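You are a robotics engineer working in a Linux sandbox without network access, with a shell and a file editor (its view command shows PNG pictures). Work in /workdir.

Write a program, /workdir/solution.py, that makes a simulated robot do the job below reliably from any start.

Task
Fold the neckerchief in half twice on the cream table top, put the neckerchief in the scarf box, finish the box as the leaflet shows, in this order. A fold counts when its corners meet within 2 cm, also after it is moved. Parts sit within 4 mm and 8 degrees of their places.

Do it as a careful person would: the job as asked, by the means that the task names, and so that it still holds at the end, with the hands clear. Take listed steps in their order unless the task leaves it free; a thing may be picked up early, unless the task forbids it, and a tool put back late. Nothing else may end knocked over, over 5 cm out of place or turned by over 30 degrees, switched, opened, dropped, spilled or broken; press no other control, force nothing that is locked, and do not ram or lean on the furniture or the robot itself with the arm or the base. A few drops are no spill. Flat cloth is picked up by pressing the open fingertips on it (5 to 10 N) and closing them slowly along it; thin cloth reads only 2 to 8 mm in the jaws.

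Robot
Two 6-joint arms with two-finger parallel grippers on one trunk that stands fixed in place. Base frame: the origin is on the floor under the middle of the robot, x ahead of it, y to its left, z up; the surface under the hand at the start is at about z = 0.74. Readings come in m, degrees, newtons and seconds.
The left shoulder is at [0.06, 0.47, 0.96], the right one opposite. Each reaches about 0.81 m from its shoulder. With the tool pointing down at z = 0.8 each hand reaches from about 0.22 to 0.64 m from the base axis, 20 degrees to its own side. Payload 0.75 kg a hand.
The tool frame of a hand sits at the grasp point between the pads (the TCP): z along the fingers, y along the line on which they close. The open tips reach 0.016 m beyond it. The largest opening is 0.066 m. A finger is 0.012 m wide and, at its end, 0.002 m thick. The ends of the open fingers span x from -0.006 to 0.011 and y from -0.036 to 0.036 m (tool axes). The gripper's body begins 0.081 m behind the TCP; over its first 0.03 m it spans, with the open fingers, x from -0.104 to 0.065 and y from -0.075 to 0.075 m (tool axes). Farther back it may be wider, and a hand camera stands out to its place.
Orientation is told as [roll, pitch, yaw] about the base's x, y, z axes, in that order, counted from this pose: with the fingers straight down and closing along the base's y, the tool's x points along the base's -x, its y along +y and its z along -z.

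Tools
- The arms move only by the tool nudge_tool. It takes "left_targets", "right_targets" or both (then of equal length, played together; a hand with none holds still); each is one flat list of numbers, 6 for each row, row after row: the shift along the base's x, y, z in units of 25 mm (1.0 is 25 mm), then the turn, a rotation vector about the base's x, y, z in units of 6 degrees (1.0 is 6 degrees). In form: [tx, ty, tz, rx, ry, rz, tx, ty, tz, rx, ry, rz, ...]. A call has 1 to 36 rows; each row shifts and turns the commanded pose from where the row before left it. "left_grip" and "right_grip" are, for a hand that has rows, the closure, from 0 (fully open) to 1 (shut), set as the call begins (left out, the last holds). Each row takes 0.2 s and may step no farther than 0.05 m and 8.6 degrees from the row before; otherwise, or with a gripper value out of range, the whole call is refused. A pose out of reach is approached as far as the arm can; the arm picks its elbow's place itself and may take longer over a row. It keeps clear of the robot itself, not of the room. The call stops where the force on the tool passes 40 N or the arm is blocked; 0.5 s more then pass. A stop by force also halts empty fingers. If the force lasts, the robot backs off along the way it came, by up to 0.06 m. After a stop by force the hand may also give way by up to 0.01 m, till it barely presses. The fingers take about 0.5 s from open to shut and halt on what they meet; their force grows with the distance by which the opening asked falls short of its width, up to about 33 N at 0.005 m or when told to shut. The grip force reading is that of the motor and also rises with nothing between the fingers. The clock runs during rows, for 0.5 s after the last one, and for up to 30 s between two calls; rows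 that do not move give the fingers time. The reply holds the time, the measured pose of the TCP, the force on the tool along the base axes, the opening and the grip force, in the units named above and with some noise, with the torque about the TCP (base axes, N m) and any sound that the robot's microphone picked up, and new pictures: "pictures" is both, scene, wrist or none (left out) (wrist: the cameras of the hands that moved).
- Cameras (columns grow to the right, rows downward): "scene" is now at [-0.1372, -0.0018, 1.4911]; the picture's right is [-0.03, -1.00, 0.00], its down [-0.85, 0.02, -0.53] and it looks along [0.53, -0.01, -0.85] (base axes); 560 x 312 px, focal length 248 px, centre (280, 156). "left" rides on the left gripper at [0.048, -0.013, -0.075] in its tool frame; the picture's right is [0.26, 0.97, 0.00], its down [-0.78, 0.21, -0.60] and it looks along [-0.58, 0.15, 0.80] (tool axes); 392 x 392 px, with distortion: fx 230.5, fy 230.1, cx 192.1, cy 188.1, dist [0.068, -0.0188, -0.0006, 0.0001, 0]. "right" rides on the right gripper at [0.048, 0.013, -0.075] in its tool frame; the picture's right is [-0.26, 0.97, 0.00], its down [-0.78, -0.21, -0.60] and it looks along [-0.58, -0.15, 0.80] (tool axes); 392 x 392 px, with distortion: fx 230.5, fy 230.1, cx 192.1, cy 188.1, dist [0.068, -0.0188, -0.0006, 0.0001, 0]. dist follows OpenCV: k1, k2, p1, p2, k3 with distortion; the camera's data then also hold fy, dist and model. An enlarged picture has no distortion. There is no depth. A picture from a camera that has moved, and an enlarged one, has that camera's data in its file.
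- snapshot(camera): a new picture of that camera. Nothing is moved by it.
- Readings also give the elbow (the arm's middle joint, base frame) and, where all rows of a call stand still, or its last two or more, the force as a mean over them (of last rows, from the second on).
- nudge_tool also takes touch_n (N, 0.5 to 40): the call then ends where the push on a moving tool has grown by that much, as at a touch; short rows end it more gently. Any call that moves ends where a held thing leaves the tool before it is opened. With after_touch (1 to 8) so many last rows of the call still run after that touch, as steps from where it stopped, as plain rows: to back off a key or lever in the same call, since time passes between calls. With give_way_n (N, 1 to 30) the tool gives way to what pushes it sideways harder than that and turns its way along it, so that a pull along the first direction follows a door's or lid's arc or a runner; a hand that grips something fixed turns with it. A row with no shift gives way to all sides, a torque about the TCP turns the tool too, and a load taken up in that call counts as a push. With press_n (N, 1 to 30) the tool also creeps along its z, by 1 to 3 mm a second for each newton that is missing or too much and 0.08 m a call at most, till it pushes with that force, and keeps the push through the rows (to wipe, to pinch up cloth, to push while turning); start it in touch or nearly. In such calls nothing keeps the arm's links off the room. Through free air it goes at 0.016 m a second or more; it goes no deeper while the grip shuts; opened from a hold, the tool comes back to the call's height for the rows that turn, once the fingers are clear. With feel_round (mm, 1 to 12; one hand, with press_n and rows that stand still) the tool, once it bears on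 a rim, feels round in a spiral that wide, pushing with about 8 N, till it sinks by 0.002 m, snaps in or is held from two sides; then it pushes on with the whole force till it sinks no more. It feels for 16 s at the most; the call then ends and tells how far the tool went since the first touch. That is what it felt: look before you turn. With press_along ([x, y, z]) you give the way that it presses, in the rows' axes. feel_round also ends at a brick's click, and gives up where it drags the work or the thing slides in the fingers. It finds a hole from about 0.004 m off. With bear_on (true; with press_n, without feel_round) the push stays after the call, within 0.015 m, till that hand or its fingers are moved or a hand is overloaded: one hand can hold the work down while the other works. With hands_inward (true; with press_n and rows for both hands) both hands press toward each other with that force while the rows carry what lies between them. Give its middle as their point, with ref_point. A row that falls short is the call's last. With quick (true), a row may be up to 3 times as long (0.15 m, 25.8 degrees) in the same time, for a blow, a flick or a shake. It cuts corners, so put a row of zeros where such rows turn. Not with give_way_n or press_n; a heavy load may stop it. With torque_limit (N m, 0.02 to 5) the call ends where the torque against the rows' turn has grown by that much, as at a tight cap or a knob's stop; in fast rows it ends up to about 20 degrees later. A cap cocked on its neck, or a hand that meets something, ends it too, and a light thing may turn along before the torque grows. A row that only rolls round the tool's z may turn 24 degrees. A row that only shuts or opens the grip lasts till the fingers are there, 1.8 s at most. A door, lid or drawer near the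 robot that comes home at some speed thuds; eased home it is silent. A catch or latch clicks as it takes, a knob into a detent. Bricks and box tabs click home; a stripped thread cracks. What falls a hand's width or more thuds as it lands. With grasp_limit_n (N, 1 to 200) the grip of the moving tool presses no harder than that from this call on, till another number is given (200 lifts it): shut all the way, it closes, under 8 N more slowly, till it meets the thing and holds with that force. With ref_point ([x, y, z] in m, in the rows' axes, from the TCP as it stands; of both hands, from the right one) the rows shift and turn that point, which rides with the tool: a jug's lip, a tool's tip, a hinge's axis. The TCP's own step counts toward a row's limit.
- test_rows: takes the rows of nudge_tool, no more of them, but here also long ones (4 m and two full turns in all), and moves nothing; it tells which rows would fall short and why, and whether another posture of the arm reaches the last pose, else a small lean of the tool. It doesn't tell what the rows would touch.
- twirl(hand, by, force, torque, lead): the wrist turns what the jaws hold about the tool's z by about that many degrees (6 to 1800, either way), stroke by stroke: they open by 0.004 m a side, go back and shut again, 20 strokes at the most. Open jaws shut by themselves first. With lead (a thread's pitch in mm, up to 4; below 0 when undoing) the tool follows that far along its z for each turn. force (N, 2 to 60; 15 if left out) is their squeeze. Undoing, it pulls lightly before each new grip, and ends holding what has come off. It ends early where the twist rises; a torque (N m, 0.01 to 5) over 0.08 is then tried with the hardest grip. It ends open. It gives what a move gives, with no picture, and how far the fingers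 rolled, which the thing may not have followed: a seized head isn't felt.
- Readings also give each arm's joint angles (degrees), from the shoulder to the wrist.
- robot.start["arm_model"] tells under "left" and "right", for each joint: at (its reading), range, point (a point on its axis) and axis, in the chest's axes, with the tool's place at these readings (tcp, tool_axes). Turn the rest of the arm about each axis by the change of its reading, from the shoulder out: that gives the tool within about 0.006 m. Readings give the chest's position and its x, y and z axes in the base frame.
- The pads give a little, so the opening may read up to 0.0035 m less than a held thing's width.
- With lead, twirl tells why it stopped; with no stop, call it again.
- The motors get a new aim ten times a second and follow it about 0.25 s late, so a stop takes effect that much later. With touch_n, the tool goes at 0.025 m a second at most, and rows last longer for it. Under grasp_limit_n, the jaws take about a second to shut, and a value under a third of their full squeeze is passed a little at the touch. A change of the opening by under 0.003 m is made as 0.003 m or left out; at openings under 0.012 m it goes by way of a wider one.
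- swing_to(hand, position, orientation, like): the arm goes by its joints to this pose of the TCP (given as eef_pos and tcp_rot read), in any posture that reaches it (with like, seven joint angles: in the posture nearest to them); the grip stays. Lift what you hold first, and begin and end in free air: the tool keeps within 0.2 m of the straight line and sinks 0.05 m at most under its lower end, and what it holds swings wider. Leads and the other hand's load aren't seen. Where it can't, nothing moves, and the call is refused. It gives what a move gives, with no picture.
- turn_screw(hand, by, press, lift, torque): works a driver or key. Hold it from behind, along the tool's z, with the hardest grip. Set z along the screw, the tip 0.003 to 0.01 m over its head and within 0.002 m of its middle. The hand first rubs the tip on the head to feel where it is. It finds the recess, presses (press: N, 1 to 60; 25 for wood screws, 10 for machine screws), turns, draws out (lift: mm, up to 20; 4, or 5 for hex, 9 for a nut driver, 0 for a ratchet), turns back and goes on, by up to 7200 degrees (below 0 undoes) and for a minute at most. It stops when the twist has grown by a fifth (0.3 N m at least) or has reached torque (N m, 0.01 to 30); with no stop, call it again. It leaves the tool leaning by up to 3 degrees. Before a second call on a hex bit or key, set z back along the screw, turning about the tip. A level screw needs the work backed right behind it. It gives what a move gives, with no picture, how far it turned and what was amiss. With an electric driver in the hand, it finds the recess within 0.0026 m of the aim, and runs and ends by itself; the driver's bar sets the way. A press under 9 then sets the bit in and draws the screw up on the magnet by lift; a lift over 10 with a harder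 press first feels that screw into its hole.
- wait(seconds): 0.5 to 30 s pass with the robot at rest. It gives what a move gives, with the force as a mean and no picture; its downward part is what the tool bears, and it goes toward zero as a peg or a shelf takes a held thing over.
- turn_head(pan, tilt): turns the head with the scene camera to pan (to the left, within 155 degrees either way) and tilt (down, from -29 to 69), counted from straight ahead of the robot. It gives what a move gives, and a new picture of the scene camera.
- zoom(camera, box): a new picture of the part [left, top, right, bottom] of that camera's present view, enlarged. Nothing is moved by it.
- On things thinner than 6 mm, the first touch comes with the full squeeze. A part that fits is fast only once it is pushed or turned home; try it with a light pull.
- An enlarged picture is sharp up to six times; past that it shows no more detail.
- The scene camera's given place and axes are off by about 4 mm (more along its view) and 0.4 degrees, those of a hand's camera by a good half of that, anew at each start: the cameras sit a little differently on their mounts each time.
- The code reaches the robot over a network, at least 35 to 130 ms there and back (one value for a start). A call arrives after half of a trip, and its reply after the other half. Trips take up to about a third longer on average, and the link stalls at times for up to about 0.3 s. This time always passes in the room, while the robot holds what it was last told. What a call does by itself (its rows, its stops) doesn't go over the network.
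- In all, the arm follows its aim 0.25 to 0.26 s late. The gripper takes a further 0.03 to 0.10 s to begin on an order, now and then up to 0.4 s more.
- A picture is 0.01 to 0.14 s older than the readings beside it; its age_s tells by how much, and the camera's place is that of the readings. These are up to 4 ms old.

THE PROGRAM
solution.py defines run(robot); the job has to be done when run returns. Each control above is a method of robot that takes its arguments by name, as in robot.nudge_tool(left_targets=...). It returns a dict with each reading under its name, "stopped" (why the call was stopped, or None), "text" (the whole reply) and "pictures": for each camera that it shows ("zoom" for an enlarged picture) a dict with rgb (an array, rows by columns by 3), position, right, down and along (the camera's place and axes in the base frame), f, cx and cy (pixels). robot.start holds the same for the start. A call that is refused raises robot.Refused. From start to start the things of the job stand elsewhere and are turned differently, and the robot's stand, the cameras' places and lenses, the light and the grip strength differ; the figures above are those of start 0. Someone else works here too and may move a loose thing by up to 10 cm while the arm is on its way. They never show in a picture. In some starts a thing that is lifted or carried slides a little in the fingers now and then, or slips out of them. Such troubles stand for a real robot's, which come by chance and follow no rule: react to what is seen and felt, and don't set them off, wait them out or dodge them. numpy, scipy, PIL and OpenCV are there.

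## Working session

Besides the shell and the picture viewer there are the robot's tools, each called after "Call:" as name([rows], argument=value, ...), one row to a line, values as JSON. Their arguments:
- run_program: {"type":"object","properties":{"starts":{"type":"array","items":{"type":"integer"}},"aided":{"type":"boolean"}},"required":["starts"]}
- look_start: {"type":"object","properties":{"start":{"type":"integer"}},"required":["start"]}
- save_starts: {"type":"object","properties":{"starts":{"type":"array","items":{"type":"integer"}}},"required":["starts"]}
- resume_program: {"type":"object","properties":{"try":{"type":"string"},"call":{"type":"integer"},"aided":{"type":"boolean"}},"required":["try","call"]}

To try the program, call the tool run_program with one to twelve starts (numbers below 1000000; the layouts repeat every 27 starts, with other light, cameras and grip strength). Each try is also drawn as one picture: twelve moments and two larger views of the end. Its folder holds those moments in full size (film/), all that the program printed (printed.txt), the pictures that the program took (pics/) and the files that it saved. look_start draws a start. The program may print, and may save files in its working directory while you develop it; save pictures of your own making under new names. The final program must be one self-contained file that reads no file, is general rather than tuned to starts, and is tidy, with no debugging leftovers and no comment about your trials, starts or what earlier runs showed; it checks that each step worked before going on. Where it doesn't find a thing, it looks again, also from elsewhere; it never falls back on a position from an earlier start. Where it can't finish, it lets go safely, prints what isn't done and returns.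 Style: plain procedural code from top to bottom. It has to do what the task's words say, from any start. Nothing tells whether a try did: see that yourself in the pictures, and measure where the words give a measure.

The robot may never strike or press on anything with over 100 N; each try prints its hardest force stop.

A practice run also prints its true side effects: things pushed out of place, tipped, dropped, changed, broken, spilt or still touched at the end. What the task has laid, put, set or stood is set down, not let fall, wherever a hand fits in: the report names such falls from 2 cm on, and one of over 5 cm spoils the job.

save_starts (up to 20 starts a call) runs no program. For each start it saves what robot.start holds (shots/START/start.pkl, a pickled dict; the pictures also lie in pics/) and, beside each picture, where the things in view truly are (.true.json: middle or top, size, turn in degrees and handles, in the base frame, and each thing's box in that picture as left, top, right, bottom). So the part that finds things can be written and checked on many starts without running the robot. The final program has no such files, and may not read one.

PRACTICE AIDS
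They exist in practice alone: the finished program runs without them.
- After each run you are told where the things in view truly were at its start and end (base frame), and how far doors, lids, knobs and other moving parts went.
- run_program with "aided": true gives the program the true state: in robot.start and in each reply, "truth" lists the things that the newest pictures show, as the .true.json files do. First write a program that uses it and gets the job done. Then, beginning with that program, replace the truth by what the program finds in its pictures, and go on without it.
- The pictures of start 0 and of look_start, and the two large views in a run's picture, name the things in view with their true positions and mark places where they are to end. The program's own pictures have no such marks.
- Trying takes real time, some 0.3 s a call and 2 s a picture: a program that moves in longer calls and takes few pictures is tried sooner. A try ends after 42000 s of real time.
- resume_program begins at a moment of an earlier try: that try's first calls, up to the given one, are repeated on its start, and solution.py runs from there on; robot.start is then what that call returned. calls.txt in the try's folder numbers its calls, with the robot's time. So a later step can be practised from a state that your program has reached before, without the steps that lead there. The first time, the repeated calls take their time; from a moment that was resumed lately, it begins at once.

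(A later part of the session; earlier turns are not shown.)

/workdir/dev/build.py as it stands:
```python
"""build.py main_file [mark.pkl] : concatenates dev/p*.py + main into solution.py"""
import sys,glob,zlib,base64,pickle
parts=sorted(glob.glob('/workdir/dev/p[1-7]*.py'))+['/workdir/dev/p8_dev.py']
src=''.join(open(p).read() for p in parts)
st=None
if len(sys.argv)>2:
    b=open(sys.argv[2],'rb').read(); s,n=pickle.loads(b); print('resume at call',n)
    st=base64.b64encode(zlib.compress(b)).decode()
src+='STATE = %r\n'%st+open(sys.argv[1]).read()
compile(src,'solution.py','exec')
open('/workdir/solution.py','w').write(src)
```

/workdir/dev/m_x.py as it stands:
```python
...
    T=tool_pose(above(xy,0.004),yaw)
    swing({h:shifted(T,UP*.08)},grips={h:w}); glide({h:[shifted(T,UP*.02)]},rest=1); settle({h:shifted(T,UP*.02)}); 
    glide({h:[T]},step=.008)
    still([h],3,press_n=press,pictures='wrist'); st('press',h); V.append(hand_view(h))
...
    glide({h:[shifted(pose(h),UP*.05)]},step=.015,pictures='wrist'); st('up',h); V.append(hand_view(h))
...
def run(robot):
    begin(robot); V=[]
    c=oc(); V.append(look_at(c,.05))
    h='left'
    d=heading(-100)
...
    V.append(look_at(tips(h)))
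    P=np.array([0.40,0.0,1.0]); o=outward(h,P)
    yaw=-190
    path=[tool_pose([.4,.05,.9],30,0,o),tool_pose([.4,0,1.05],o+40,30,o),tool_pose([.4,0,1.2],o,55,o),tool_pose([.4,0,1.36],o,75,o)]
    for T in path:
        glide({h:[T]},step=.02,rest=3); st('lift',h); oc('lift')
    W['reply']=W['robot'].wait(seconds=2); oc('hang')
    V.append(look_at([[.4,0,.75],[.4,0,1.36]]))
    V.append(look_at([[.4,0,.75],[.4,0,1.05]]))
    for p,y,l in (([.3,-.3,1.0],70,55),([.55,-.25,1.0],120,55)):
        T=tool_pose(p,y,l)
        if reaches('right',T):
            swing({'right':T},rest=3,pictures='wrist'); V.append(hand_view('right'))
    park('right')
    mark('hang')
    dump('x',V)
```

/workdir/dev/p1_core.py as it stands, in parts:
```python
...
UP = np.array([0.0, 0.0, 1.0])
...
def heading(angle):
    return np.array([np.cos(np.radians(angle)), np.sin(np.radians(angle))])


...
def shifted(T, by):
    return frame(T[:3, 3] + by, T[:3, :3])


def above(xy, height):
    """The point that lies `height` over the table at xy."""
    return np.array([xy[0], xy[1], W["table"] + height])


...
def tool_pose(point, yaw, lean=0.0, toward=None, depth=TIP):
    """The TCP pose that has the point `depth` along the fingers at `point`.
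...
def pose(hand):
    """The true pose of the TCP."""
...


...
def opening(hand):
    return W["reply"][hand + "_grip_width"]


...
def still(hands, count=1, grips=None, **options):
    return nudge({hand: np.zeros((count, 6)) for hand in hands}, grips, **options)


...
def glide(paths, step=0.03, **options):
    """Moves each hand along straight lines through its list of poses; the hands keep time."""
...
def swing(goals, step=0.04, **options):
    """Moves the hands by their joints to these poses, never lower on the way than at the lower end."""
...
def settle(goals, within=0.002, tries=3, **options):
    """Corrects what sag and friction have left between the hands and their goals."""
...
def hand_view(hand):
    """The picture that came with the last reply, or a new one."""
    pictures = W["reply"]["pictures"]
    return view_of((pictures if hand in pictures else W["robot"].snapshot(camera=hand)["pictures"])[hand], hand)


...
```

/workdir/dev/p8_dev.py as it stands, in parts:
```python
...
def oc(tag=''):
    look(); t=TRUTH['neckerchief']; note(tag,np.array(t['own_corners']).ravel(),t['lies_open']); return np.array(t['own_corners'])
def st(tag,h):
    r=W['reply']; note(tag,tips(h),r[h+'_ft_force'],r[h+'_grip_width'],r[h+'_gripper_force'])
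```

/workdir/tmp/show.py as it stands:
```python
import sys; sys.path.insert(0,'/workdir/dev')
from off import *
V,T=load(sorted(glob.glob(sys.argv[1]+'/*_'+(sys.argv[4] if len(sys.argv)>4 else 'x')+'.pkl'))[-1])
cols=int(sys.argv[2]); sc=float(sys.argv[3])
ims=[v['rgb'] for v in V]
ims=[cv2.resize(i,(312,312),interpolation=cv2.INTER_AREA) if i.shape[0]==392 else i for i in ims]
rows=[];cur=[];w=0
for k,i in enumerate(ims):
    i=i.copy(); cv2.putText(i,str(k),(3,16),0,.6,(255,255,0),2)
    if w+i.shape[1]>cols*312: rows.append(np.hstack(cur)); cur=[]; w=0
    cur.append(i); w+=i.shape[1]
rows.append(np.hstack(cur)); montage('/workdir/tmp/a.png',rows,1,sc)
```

View /workdir/tmp/a.png

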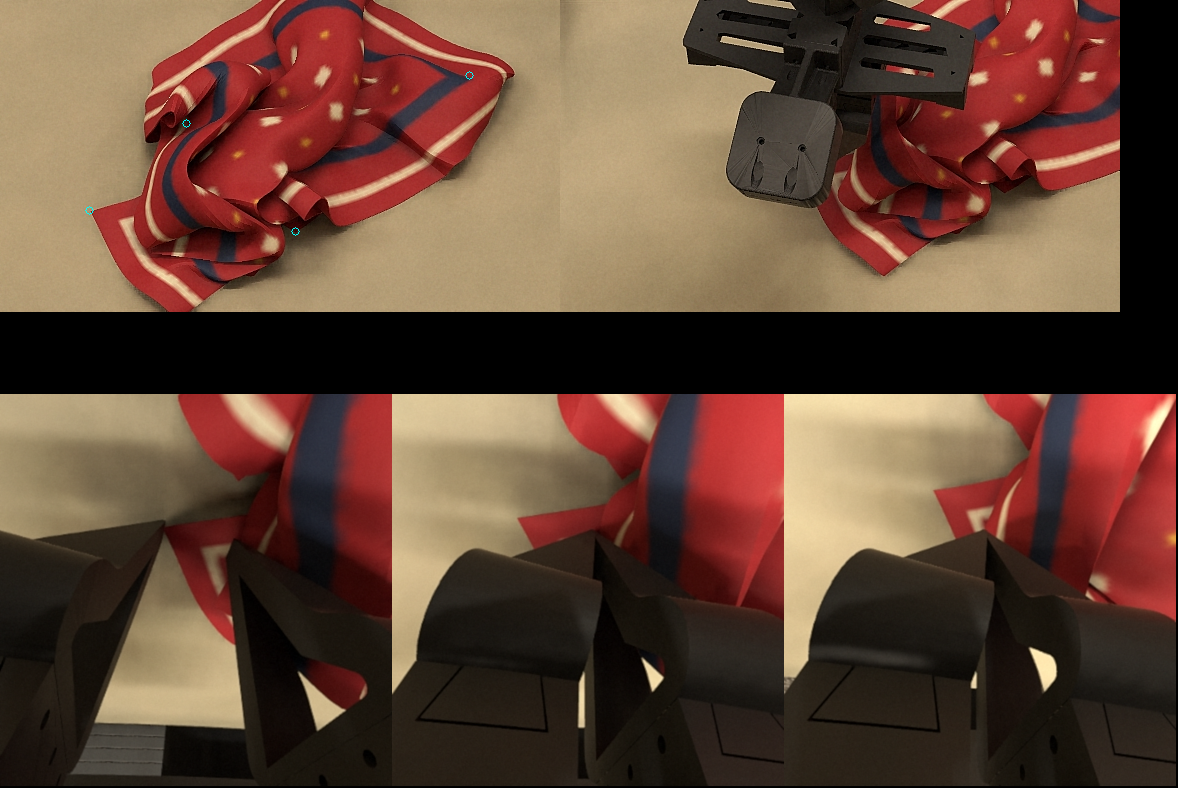

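```bash
cd /workdir; python3 - <<'E'
s=open('dev/m_x.py').read()
a=s.index('def pinch'); b=s.index('def run')
open('dev/p8_dev.py','a').write(s[:a])
s='''def pinch(h,xy,yaw,w,V,press=6,steps=(0,),rows=2):
    T=tool_pose(above(xy,0.004),yaw)
    swing({h:shifted(T,UP*.08)},grips={h:w}); glide({h:[shifted(T,UP*.02)]},rest=1); settle({h:shifted(T,UP*.02)}); 
    glide({h:[T]},step=.008)
    still([h],3,press_n=press,pictures='wrist'); st('press',h); V.append(hand_view(h))
    for g in steps: still([h],rows,{h:g},press_n=press); st('shut',h)
    glide({h:[shifted(pose(h),UP*.05)]},step=.015,pictures='wrist'); st('up',h); V.append(hand_view(h))
    return opening(h)>.0005
'''+s[b:]
s=s.replace('''    pinch(h,c[0,:2]+[-.003,.002]+d*.02,-190,.03,V); oc('pinched')
''','''    for w,steps,rows in ((.025,(0,),2),(.025,(0,),10),(.03,(.015,0),2),(.04,(.025,.012,0),3)):
        ok=pinch(h,c[0,:2]+[-.003,.002]+heading(-150)*(w/2+.008)+heading(-60)*.013,120,w,V,steps=steps,rows=rows); c=oc('pinched')
        if ok: break
''').replace("-150,0,o)","30,0,o)").replace("o-40,30","o+40,30")
open('dev/m_x.py','w').write(s)
E
python3 dev/build.py dev/m_x.py runs/013_start1/mark_cal.pkl
```

```text
resume at call 20
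```

Call:
resume_program(try="runs/013_start1", call=20, aided=true)

```text
start 1: the program ran to its end; ended at 94 s after 35 calls; force stops 0; side effects: neckerchief is still touched; picture: runs/015_start1/film.png
truly, at the start (base frame, m): neckerchief middle [0.411, -0.02, 0.761], its own corners [[0.378, 0.086, 0.741], [0.364, -0.036, 0.741], [0.48, -0.151, 0.741], [0.441, 0.03, 0.741]], 25% lying open; cream table top top [0.56, 0.0, 0.74], turned -90.0 degrees; scarf box top [0.359, -0.385, 0.744], turned -90.0 degrees; scarf box lid middle [0.38, 0.41, 0.766], turned -95.0 degrees; scent bottle middle [0.721, 0.333, 0.756], turned -116.0 degrees; cedar block middle [0.661, 0.289, 0.755], turned 177.0 degrees; ring case middle [0.594, 0.123, 0.755], turned 52.0 degrees; guest soap middle [0.64, -0.383, 0.754], turned 91.0 degrees; lip balm middle [0.58, -0.354, 0.754], turned -31.0 degrees
truly, at the end (base frame, m): neckerchief middle [0.397, 0.013, 1.14], its own corners [[0.385, -0.012, 1.173], [0.411, 0.061, 0.947], [0.348, -0.017, 0.931], [0.365, -0.019, 1.205]], 10% lying open; cream table top top [0.56, 0.0, 0.74], turned -90.0 degrees; scarf box top [0.359, -0.385, 0.744], turned -90.0 degrees; scarf box lid middle [0.38, 0.41, 0.766], turned -95.0 degrees; scent bottle middle [0.721, 0.333, 0.756], turned -116.0 degrees; cedar block middle [0.661, 0.289, 0.755], turned 177.0 degrees; ring case middle [0.594, 0.123, 0.755], turned 52.0 degrees; guest soap middle [0.64, -0.383, 0.754], turned 91.0 degrees; lip balm middle [0.58, -0.354, 0.754], turned -31.0 degrees; scarf box middle [0.39, -0.385, 0.76], turned -90.0 degrees
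```

```bash
cd /workdir; d=runs/$(ls runs|tail -1); cat $d/log.txt; python3 tmp/show.py $d 5 1
```

```text
43 #21  [ 0.378  0.086  0.741  0.364 -0.036  0.741  0.48  -0.151  0.741  0.441  0.03   0.741] 0.25
55 #29 press [0.364 0.063 0.741] [-6.1, 8.2, 5.1] 0.025 0.1
56 #30 shut [0.365 0.061 0.741] [-5.5, 8.6, 8.4] 0.0 18.8
58 #31 up [0.36  0.067 0.77 ] [-0.6, 0.6, -4.6] 0.0 18.7
58 #32 pinched [ 0.393  0.088  0.741  0.365 -0.032  0.741  0.48  -0.151  0.741  0.444  0.03   0.741] 0.25
64 #37 press [0.377 0.07  0.741] [-7.0, 8.2, 7.2] 0.0251 0.1
68 #38 shut [0.378 0.068 0.741] [-4.8, 5.1, 8.6] 0.0014 23.4
69 #39 up [0.373 0.075 0.769] [-1.3, -0.6, -4.9] 0.0014 23.4
69 #40 pinched [ 0.405  0.089  0.741  0.365 -0.027  0.741  0.48  -0.151  0.741  0.45   0.032  0.741] 0.25
73 #42 lift [0.404 0.044 0.913] [-11.1, 12.8, -3.0] 0.0013 24.7
73 #43 lift [ 0.399  0.108  0.741  0.365 -0.027  0.741  0.481 -0.151  0.741  0.403  0.085  0.761] 0.23
76 #44 lift [ 0.407 -0.001  1.04 ] [8.5, -11.8, 3.4] 0.0009 23.6
76 #45 lift [ 0.417 -0.019  0.839  0.346  0.007  0.741  0.498 -0.17   0.741  0.426 -0.021  0.877] 0.2
79 #46 lift [ 0.397 -0.007  1.193] [0.1, -0.4, -4.8] 0.0006 23.8
79 #47 lift [ 0.383 -0.017  0.994  0.403  0.056  0.769  0.343 -0.027  0.754  0.362 -0.026  1.026] 0.1
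82 #48 lift [0.401 0.002 1.375] [-6.9, 10.8, -12.4] 0.0006 23.8
82 #49 lift [ 0.383 -0.01   1.172  0.41   0.062  0.946  0.344 -0.011  0.93   0.363 -0.016  1.204] 0.1
85 #51 hang [ 0.387 -0.013  1.172  0.408  0.061  0.946  0.351 -0.023  0.93   0.368 -0.021  1.204] 0.1
94 #55 MARK hang 55
```

View /workdir/tmp/a.png

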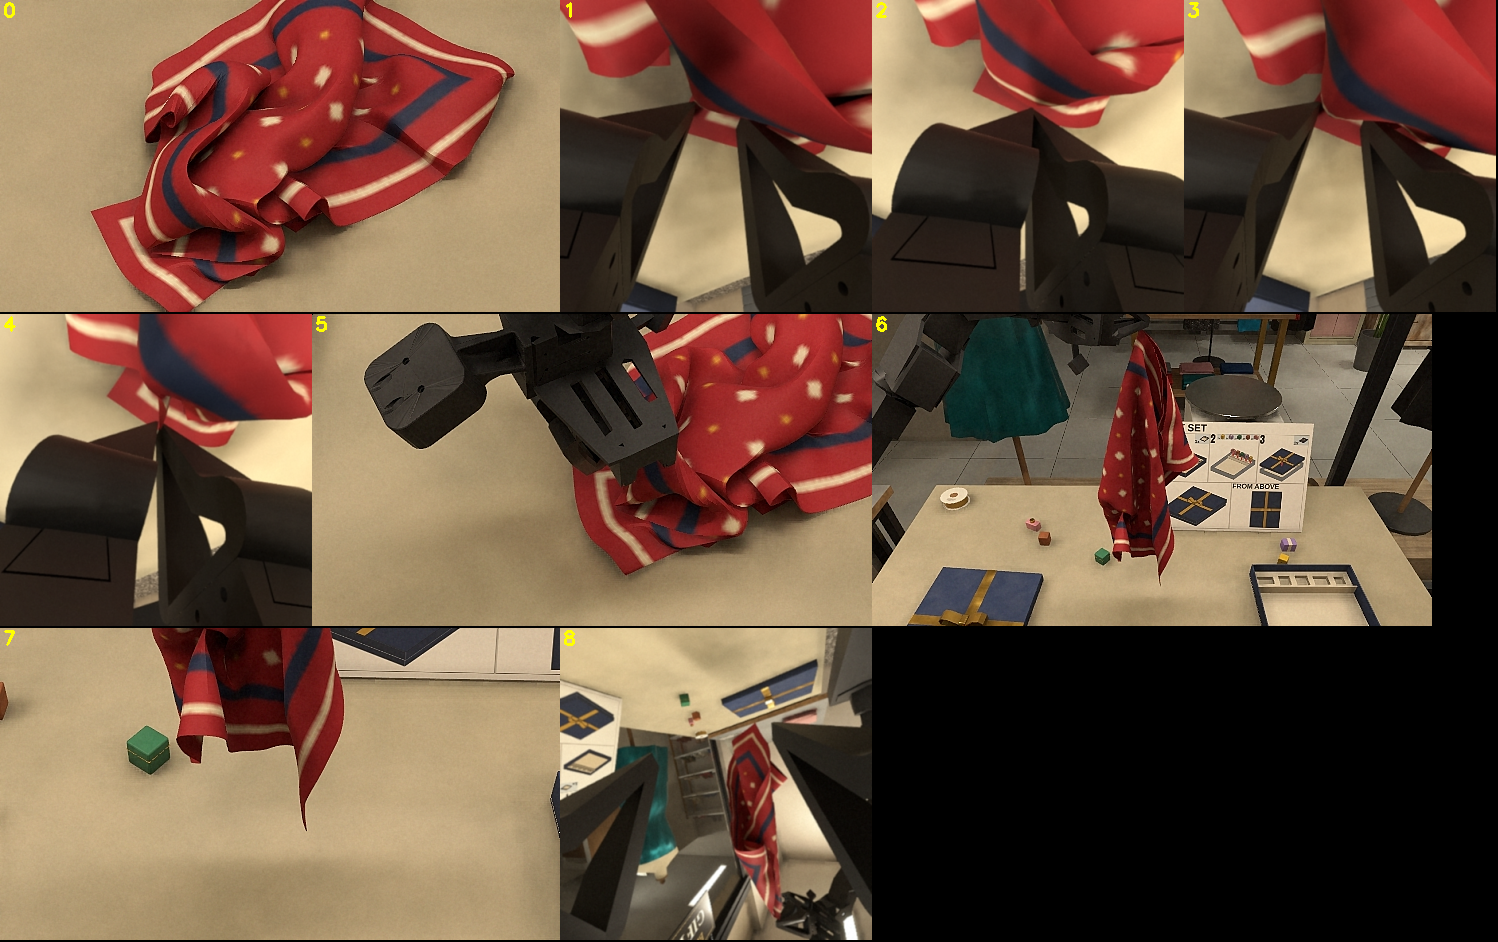

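```bash
cd /workdir && ls dev runs && cat dev/p1_core.py
```

```text
dev:
arm.py
base0.py
build.py
m_cal.py
m_look.py
m_x.py
off.py
p1_core.py
p2_calib.py
p8_dev.py
vis.py

runs:
002_start1
004_start1
005_start1
006_start1
007_start1
008_start1
008_start55
009_start1003
009_start2005
009_start3009
009_start4020
010_start1
011_start1
011_start20
011_start21
011_start3
012_start1
013_start1
014_start1
015_start1
"""Folds the neckerchief twice, packs it and five small gifts into the scarf box, and puts the lid on.

All lengths are in metres in the base frame and all angles in degrees, joint angles (radians) apart.
"""
import cv2
import numpy as np
from scipy.ndimage import map_coordinates
from scipy.optimize import least_squares
from scipy.spatial import ConvexHull
from scipy.spatial.transform import Rotation

HANDS = ("left", "right")
SIDE = {"left": 1, "right": -1}
OTHER = {"left": "right", "right": "left"}
JOINTS = [0, 1, 3, 4, 5, 6]                 # the third of the seven readings is no joint
UP = np.array([0.0, 0.0, 1.0])
FINGERS_DOWN = np.diag([-1.0, 1.0, -1.0])
TIP = 0.016                                 # fingertips beyond the TCP
JAWS = 0.066                                # widest opening

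W = {}                                      # the robot, its last reply and all that has been measured


class Trouble(Exception):
    """A step that cannot be finished."""


# ---------------------------------------------------------------- geometry

def unit(v):
    v = np.asarray(v, float)
    return v / max(np.linalg.norm(v), 1e-12)


def dist(a, b):
    return float(np.linalg.norm(np.asarray(a, float) - np.asarray(b, float)))


def wrap(angle, period=360.0):
    return (angle + period / 2) % period - period / 2


def heading(angle):
    return np.array([np.cos(np.radians(angle)), np.sin(np.radians(angle))])


def bearing(v):
    return float(np.degrees(np.arctan2(v[1], v[0])))


def turn(rotvec):
    return cv2.Rodrigues(np.asarray(rotvec, float))[0]


def turn_of(matrix):
    return Rotation.from_matrix(matrix).as_rotvec()


def frame(position, rotation=None):
    T = np.eye(4)
    T[:3, 3] = position
    if rotation is not None:
        T[:3, :3] = rotation
    return T


def apply(T, points):
    return np.asarray(points, float) @ T[:3, :3].T + T[:3, 3]


def shifted(T, by):
    return frame(T[:3, 3] + by, T[:3, :3])


def above(xy, height):
    """The point that lies `height` over the table at xy."""
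    return np.array([xy[0], xy[1], W["table"] + height])


def flat_frame(place, height=0.0):
    """The frame of a thing that lies level at place = (x, y, yaw)."""
    return frame(above(place, height), turn(UP * np.radians(place[2])))


def tool_pose(point, yaw, lean=0.0, toward=None, depth=TIP):
    """The TCP pose that has the point `depth` along the fingers at `point`.

    The jaws close across the direction `yaw`; the fingers lean by `lean` toward the direction `toward`.
    """
    axis = np.append(heading((yaw if toward is None else toward) - 90), 0)
    R = turn(axis * np.radians(lean)) @ turn(UP * np.radians(yaw)) @ FINGERS_DOWN
    return frame(np.asarray(point, float) - depth * R[:, 2], R)


def between(A, B, t):
    R = turn(t * turn_of(B[:3, :3] @ A[:3, :3].T)) @ A[:3, :3]
    return frame(A[:3, 3] * (1 - t) + B[:3, 3] * t, R)


def gap(A, B):
    """The distance and the angle between two poses."""
    return dist(A[:3, 3], B[:3, 3]), float(np.degrees(np.linalg.norm(turn_of(B[:3, :3] @ A[:3, :3].T))))


# ---------------------------------------------------------------- the arms

def load_arms(start):
    chest = np.array(start["chest position"])
    for hand in HANDS:
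        model = start["arm_model"][hand]
        W[hand] = {
            "at": np.radians(model["at"])[JOINTS],
            "range": np.radians(model["range"])[JOINTS],
            "axes": np.array([unit(model["axis"][j]) for j in JOINTS]),
            "points": np.array(model["point"])[JOINTS] + chest,
            "tool": frame(model["tcp"] + chest, Rotation.from_matrix(np.array(model["tool_axes"]).T).as_matrix()),
            "offsets": np.zeros(6),         # true joint angles minus their readings
            "base": np.eye(4),              # true place of the whole arm, from its given one
            "mount": np.eye(4),             # true place of the hand's camera, from its given one
        }


def chain(hand, q):
    """The tool pose at the joint angles q, with each joint's axis and a point on it."""
    arm, T, axes, points = W[hand], np.eye(4), [], []
    for axis, point, angle in zip(arm["axes"], arm["points"], q - arm["at"]):
        axes.append(T[:3, :3] @ axis)
        points.append(apply(T, point))
        R = turn(axis * angle)
        T = T @ frame(point - R @ point, R)
    return T @ arm["tool"], np.array(axes), np.array(points)


def shoulder(hand):
    return W[hand]["points"][1]


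def outward(hand, point):
    """The direction from the hand's shoulder to a point."""
    return bearing(np.asarray(point)[:2] - shoulder(hand)[:2])


def solve_arm(hand, goal, seed=None, margin=3.0):
    """True joint angles, elbow up, that give the pose; None if the arm cannot take it."""
    goal = np.linalg.inv(W[hand]["base"]) @ goal
    if seed is None:
        waist = np.radians(outward(hand, goal[:3, 3] - 0.2 * goal[:3, 2])) * W[hand]["axes"][0][2]
        q = np.array([waist, 0.3, 1.4, 0.0, 1.2, 0.0])
        T, axes, _ = chain(hand, q)
        x = turn(np.cross(goal[:3, 2], T[:3, 2])) @ goal[:3, 0]
        q[5] = np.arctan2(np.cross(T[:3, 0], x) @ axes[5], T[:3, 0] @ x)
    else:
        q = np.array(seed)
    for _ in range(40):
        T, axes, points = chain(hand, q)
        error = np.r_[goal[:3, 3] - T[:3, 3], 0.2 * turn_of(goal[:3, :3] @ T[:3, :3].T)]
        if np.linalg.norm(error) < 2e-5:
            break
        J = np.vstack([np.cross(axes, T[:3, 3] - points).T, 0.2 * axes.T])
        step = np.linalg.solve(J.T @ J + 1e-5 * np.eye(6), J.T @ error)
        q += step * min(1.0, 0.3 / np.abs(step).max())
    else:
        return None
    if seed is None:
        q[5] = wrap(q[5], 2 * np.pi)
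    low, high = W[hand]["range"].T
    room = np.radians(margin)
    if (q < low + room).any() or (q > high - room).any():
        return None
    if q[2] < np.radians(20) + room or q[2] > np.radians(155) or q[4] < np.radians(12) or abs(q[3]) > np.radians(100):
        return None                         # stretched, folded up, or close to a wrist flip
    return q


def reaches(hand, *poses, margin=3.0):
    """Whether the arm can pass through these poses, one after the other."""
    q = None
    for T in poses:
        q = solve_arm(hand, T, q, margin)
        if q is None:
            return False
    return True


def read_joints(hand, reply=None):
    return np.radians((reply or W["reply"])[hand + "_joint angles"])[JOINTS]


def read_pose(hand, reply=None):
    reply = reply or W["reply"]
    R = Rotation.from_euler("xyz", reply[hand + "_tcp_rot"], degrees=True).as_matrix()
    return frame(reply[hand + "_eef_pos"], R @ FINGERS_DOWN)


def correction(hand, q, errors):
    """What takes a pose as read at the joint readings q to the true one."""
    return errors["base"] @ chain(hand, q + errors["offsets"])[0] @ np.linalg.inv(chain(hand, q)[0])


def pose(hand):
    """The true pose of the TCP."""
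    return correction(hand, read_joints(hand), W[hand]) @ read_pose(hand)


def tips(hand):
    return apply(pose(hand), [0, 0, TIP])


def opening(hand):
    return W["reply"][hand + "_grip_width"]


# ---------------------------------------------------------------- moving

def nudge(rows, grips=None, **options):
    """One call of nudge_tool. rows: for each hand (n, 6) steps in metres and radians; grips: openings."""
    scale = np.array([1 / 0.025] * 3 + [np.degrees(1) / 6] * 3)
    for hand, steps in rows.items():
        options[hand + "_targets"] = (np.asarray(steps, float) * scale).ravel().tolist()
    for hand, width in (grips or {}).items():
        options[hand + "_grip"] = float(np.clip(1 - width / JAWS, 0, 1))
    W["reply"] = W["robot"].nudge_tool(**options)
    return W["reply"]


def still(hands, count=1, grips=None, **options):
    return nudge({hand: np.zeros((count, 6)) for hand in hands}, grips, **options)


def play(postures, rest=0, grips=None, **options):
    """Takes the arms through true joint angles, one set a row, and then rests for some rows."""
    rows = {}
    for hand, path in postures.items():
        poses = [chain(hand, q - W[hand]["offsets"])[0] for q in path]
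        poses.insert(0, chain(hand, read_joints(hand))[0])
        poses[0][:3, 3] = read_pose(hand)[:3, 3]
        rows[hand] = [np.r_[B[:3, 3] - A[:3, 3], turn_of(B[:3, :3] @ A[:3, :3].T)] for A, B in zip(poses, poses[1:])]
        rows[hand] += [np.zeros(6)] * rest
    count = len(next(iter(rows.values())))
    calls = -(-count // 36)
    for k, part in enumerate(np.array_split(np.arange(count), calls)):
        chosen = {key: value for key, value in options.items() if key != "pictures" or k == calls - 1}
        reply = nudge({hand: [steps[i] for i in part] for hand, steps in rows.items()}, grips, **chosen)
        if reply["stopped"]:
            break
    return reply


def posture(hand):
    return read_joints(hand) + W[hand]["offsets"]


def glide(paths, step=0.03, **options):
    """Moves each hand along straight lines through its list of poses; the hands keep time."""
    now = {hand: pose(hand) for hand in paths}
    postures = {hand: [posture(hand)] for hand in paths}
    for goals in zip(*paths.values()):
        gaps = [gap(now[hand], goal) for hand, goal in zip(paths, goals)]
        count = int(np.ceil(max(max(d / step, a / 7.0, 0.01) for d, a in gaps)))
        for hand, goal in zip(paths, goals):
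            for i in range(1, count + 1):
                q = solve_arm(hand, between(now[hand], goal, i / count), postures[hand][-1], margin=-3.0)
                if q is None:
                    raise Trouble(f"the {hand} arm cannot follow its path")
                postures[hand].append(q)
            now[hand] = goal
    return play({hand: path[1:] for hand, path in postures.items()}, **options)


def swing(goals, step=0.04, **options):
    """Moves the hands by their joints to these poses, never lower on the way than at the lower end."""
    ends = {}
    for hand, goal in goals.items():
        ends[hand] = solve_arm(hand, goal, margin=0.0)
        if ends[hand] is None:
            raise Trouble(f"the {hand} arm cannot reach {np.round(goal[:3, 3], 2)}")
    t = np.linspace(0, 1, 25)[:, None]
    count = 1
    for hand, end in ends.items():
        poses = [chain(hand, q)[0] for q in posture(hand) * (1 - t) + end * t]
        pace = max(max(d / step, a / 7.5) for d, a in map(gap, poses, poses[1:]))
        count = max(count, int(np.ceil(pace * 24)))
    postures = {}
    for hand, end in ends.items():
        t = np.linspace(0, 1, count + 1)[1:, None]
        floor = min(pose(hand)[2, 3], goals[hand][2, 3])
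        postures[hand] = []
        for q in posture(hand) * (1 - t) + end * t:
            T = W[hand]["base"] @ chain(hand, q)[0]
            raised = solve_arm(hand, shifted(T, UP * (floor - T[2, 3])), q, -3.0) if T[2, 3] < floor else None
            postures[hand].append(q if raised is None else raised)
    return play(postures, **options)


def settle(goals, within=0.002, tries=3, **options):
    """Corrects what sag and friction have left between the hands and their goals."""
    for _ in range(tries):
        off = [hand for hand in goals if gap(pose(hand), goals[hand])[0] > within]
        if not off:
            break
        glide({hand: [goals[hand]] for hand in off}, step=0.01, rest=1, **options)


def rest_pose(hand):
    return tool_pose(shoulder(hand) + [0.24, 0.2 * SIDE[hand], 0.06], 0)


def park(*hands, **options):
    """Takes the hands up and out to the sides, where they hide nothing from the head camera."""
    hands = [hand for hand in hands if gap(pose(hand), rest_pose(hand))[0] > 0.03]
    low = {hand: [shifted(pose(hand), UP * (W["table"] + 0.13 - tips(hand)[2]))]
           for hand in hands if tips(hand)[2] < W["table"] + 0.11}
    low = {hand: path for hand, path in low.items() if reaches(hand, pose(hand), *path, margin=-3.0)}
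    if low:
        glide(low)
    if hands:
        swing({hand: rest_pose(hand) for hand in hands}, **options)


# ---------------------------------------------------------------- the cameras

def given_frame(picture):
    axes = np.stack([picture["right"], picture["down"], picture["along"]], 1)
    return frame(picture["position"], Rotation.from_matrix(axes).as_matrix())


def view_of(picture, camera):
    """A picture together with the true place of its camera."""
    view = {"rgb": picture["rgb"], "camera": camera, "given": given_frame(picture), "dist": picture.get("dist"),
            "f": np.array([picture["f"], picture.get("fy", picture["f"])]),
            "centre": np.array([picture["cx"], picture["cy"]])}
    if camera != "scene":
        view["q"] = read_joints(camera)
        view["tool"] = pose(camera)
        view["opening"] = opening(camera)
    view["T"] = camera_frame(view, W[camera])
    return view


def camera_frame(view, errors):
    T = view["given"] @ errors["mount"]
    return T if view["camera"] == "scene" else correction(view["camera"], view["q"], errors) @ T


def distort(view, xy):
    if view["dist"] is None:
        return xy
    k1, k2, p1, p2, k3 = view["dist"]
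    x, y = xy[..., 0], xy[..., 1]
    r = np.minimum(x * x + y * y, 2.5)
    gain = 1 + k1 * r + k2 * r ** 2 + k3 * r ** 3
    return np.stack([x * gain + 2 * p1 * x * y + p2 * (r + 2 * x * x),
                     y * gain + p1 * (r + 2 * y * y) + 2 * p2 * x * y], -1)


def project(view, points, T=None):
    """Pixel coordinates of points; the middle of the first pixel is (0.5, 0.5)."""
    T = view["T"] if T is None else T
    local = (np.asarray(points, float) - T[:3, 3]) @ T[:3, :3]
    return distort(view, local[..., :2] / np.maximum(local[..., 2:], 1e-3)) * view["f"] + view["centre"]


def rays(view, pixels):
    seen = (np.asarray(pixels, float) - view["centre"]) / view["f"]
    xy = seen.copy()
    for _ in range(6):
        xy += seen - distort(view, xy)
    return np.concatenate([xy, np.ones_like(xy[..., :1])], -1) @ view["T"][:3, :3].T


def on_level(view, pixels, height):
    """Where the rays through these pixels pass at `height` over the table."""
    way, eye = rays(view, pixels), view["T"][:3, 3]
    return eye + way * ((W["table"] + height - eye[2]) / np.minimum(way[..., 2:], -1e-3))


def sample(image, pixels):
    return map_coordinates(image, [pixels[..., 1] - 0.5, pixels[..., 0] - 0.5], order=1, mode="nearest")


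def in_picture(view, pixels, border=1):
    rows, columns = view["rgb"].shape[:2]
    return ((pixels > border) & (pixels < np.array([columns, rows]) - border)).all(-1)


def look():
    W["overview"] = view_of(W["robot"].snapshot(camera="scene")["pictures"]["scene"], "scene")
    return W["overview"]


def look_at(points, border=0.02):
    """An enlarged picture from the head camera that shows these points and a border round them."""
    wide = W["overview"]
    points = np.atleast_2d(points)
    pixels = project(wide, np.vstack([points + d for d in np.vstack([np.eye(3), -np.eye(3)]) * border]))
    size = np.array(wide["rgb"].shape[1::-1])
    half = size / 2 * np.clip((np.ptp(pixels, axis=0) / size).max(), 1 / 6, 0.9)
    middle = np.clip((pixels.min(0) + pixels.max(0)) / 2, half, size - half)
    box = np.round(np.r_[middle - half, middle + half]).astype(int).tolist()
    return view_of(W["robot"].zoom(camera="scene", box=box)["pictures"]["zoom"], "scene")


def hand_view(hand):
    """The picture that came with the last reply, or a new one."""
    pictures = W["reply"]["pictures"]
    return view_of((pictures if hand in pictures else W["robot"].snapshot(camera=hand)["pictures"])[hand], hand)


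def plan_of(view, low, high, height, cell):
    """The picture redrawn from above at `height` over the table: rows go with x, columns with y."""
    x, y = np.meshgrid(np.arange(low[0], high[0], cell), np.arange(low[1], high[1], cell), indexing="ij")
    pixels = project(view, np.stack([x, y, np.full_like(x, W["table"] + height)], -1))
    where = (pixels - 0.5).astype(np.float32)
    return cv2.remap(view["rgb"], where[..., 0], where[..., 1], cv2.INTER_LINEAR), in_picture(view, pixels)


def learn_tint(view):
    """Notes the colour of the cream table top in this camera: colours are told relative to it."""
    rgb, seen = plan_of(view, (0.25, -0.6), (0.7, 0.6), 0.0, 0.005)
    colours = rgb[seen].astype(float)
    light = colours[:, 1] > 0.7 * np.percentile(colours[:, 1], 90)
    W[view["camera"]]["tint"] = np.median(colours[light], 0)


def colour(view, rgb=None, blur=0.8):
    """Redness, blueness and lightness (logarithms; the table top has zero of each)."""
    rgb = cv2.GaussianBlur((view["rgb"] if rgb is None else rgb).astype(np.float32), (0, 0), blur)
    tint = W[view["camera"]]["tint"]
    r, g, b = np.moveaxis(np.log(rgb / tint + 0.04), -1, 0) - np.log(1.04)
    return r - g, b - g, np.maximum(np.maximum(r, g), b)


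def navy(view, rgb=None):
    red, blue, light = colour(view, rgb)
    return (blue - red > 0.4) & (red < 0.05) & (blue > 0.25) & (light < -0.1)
```

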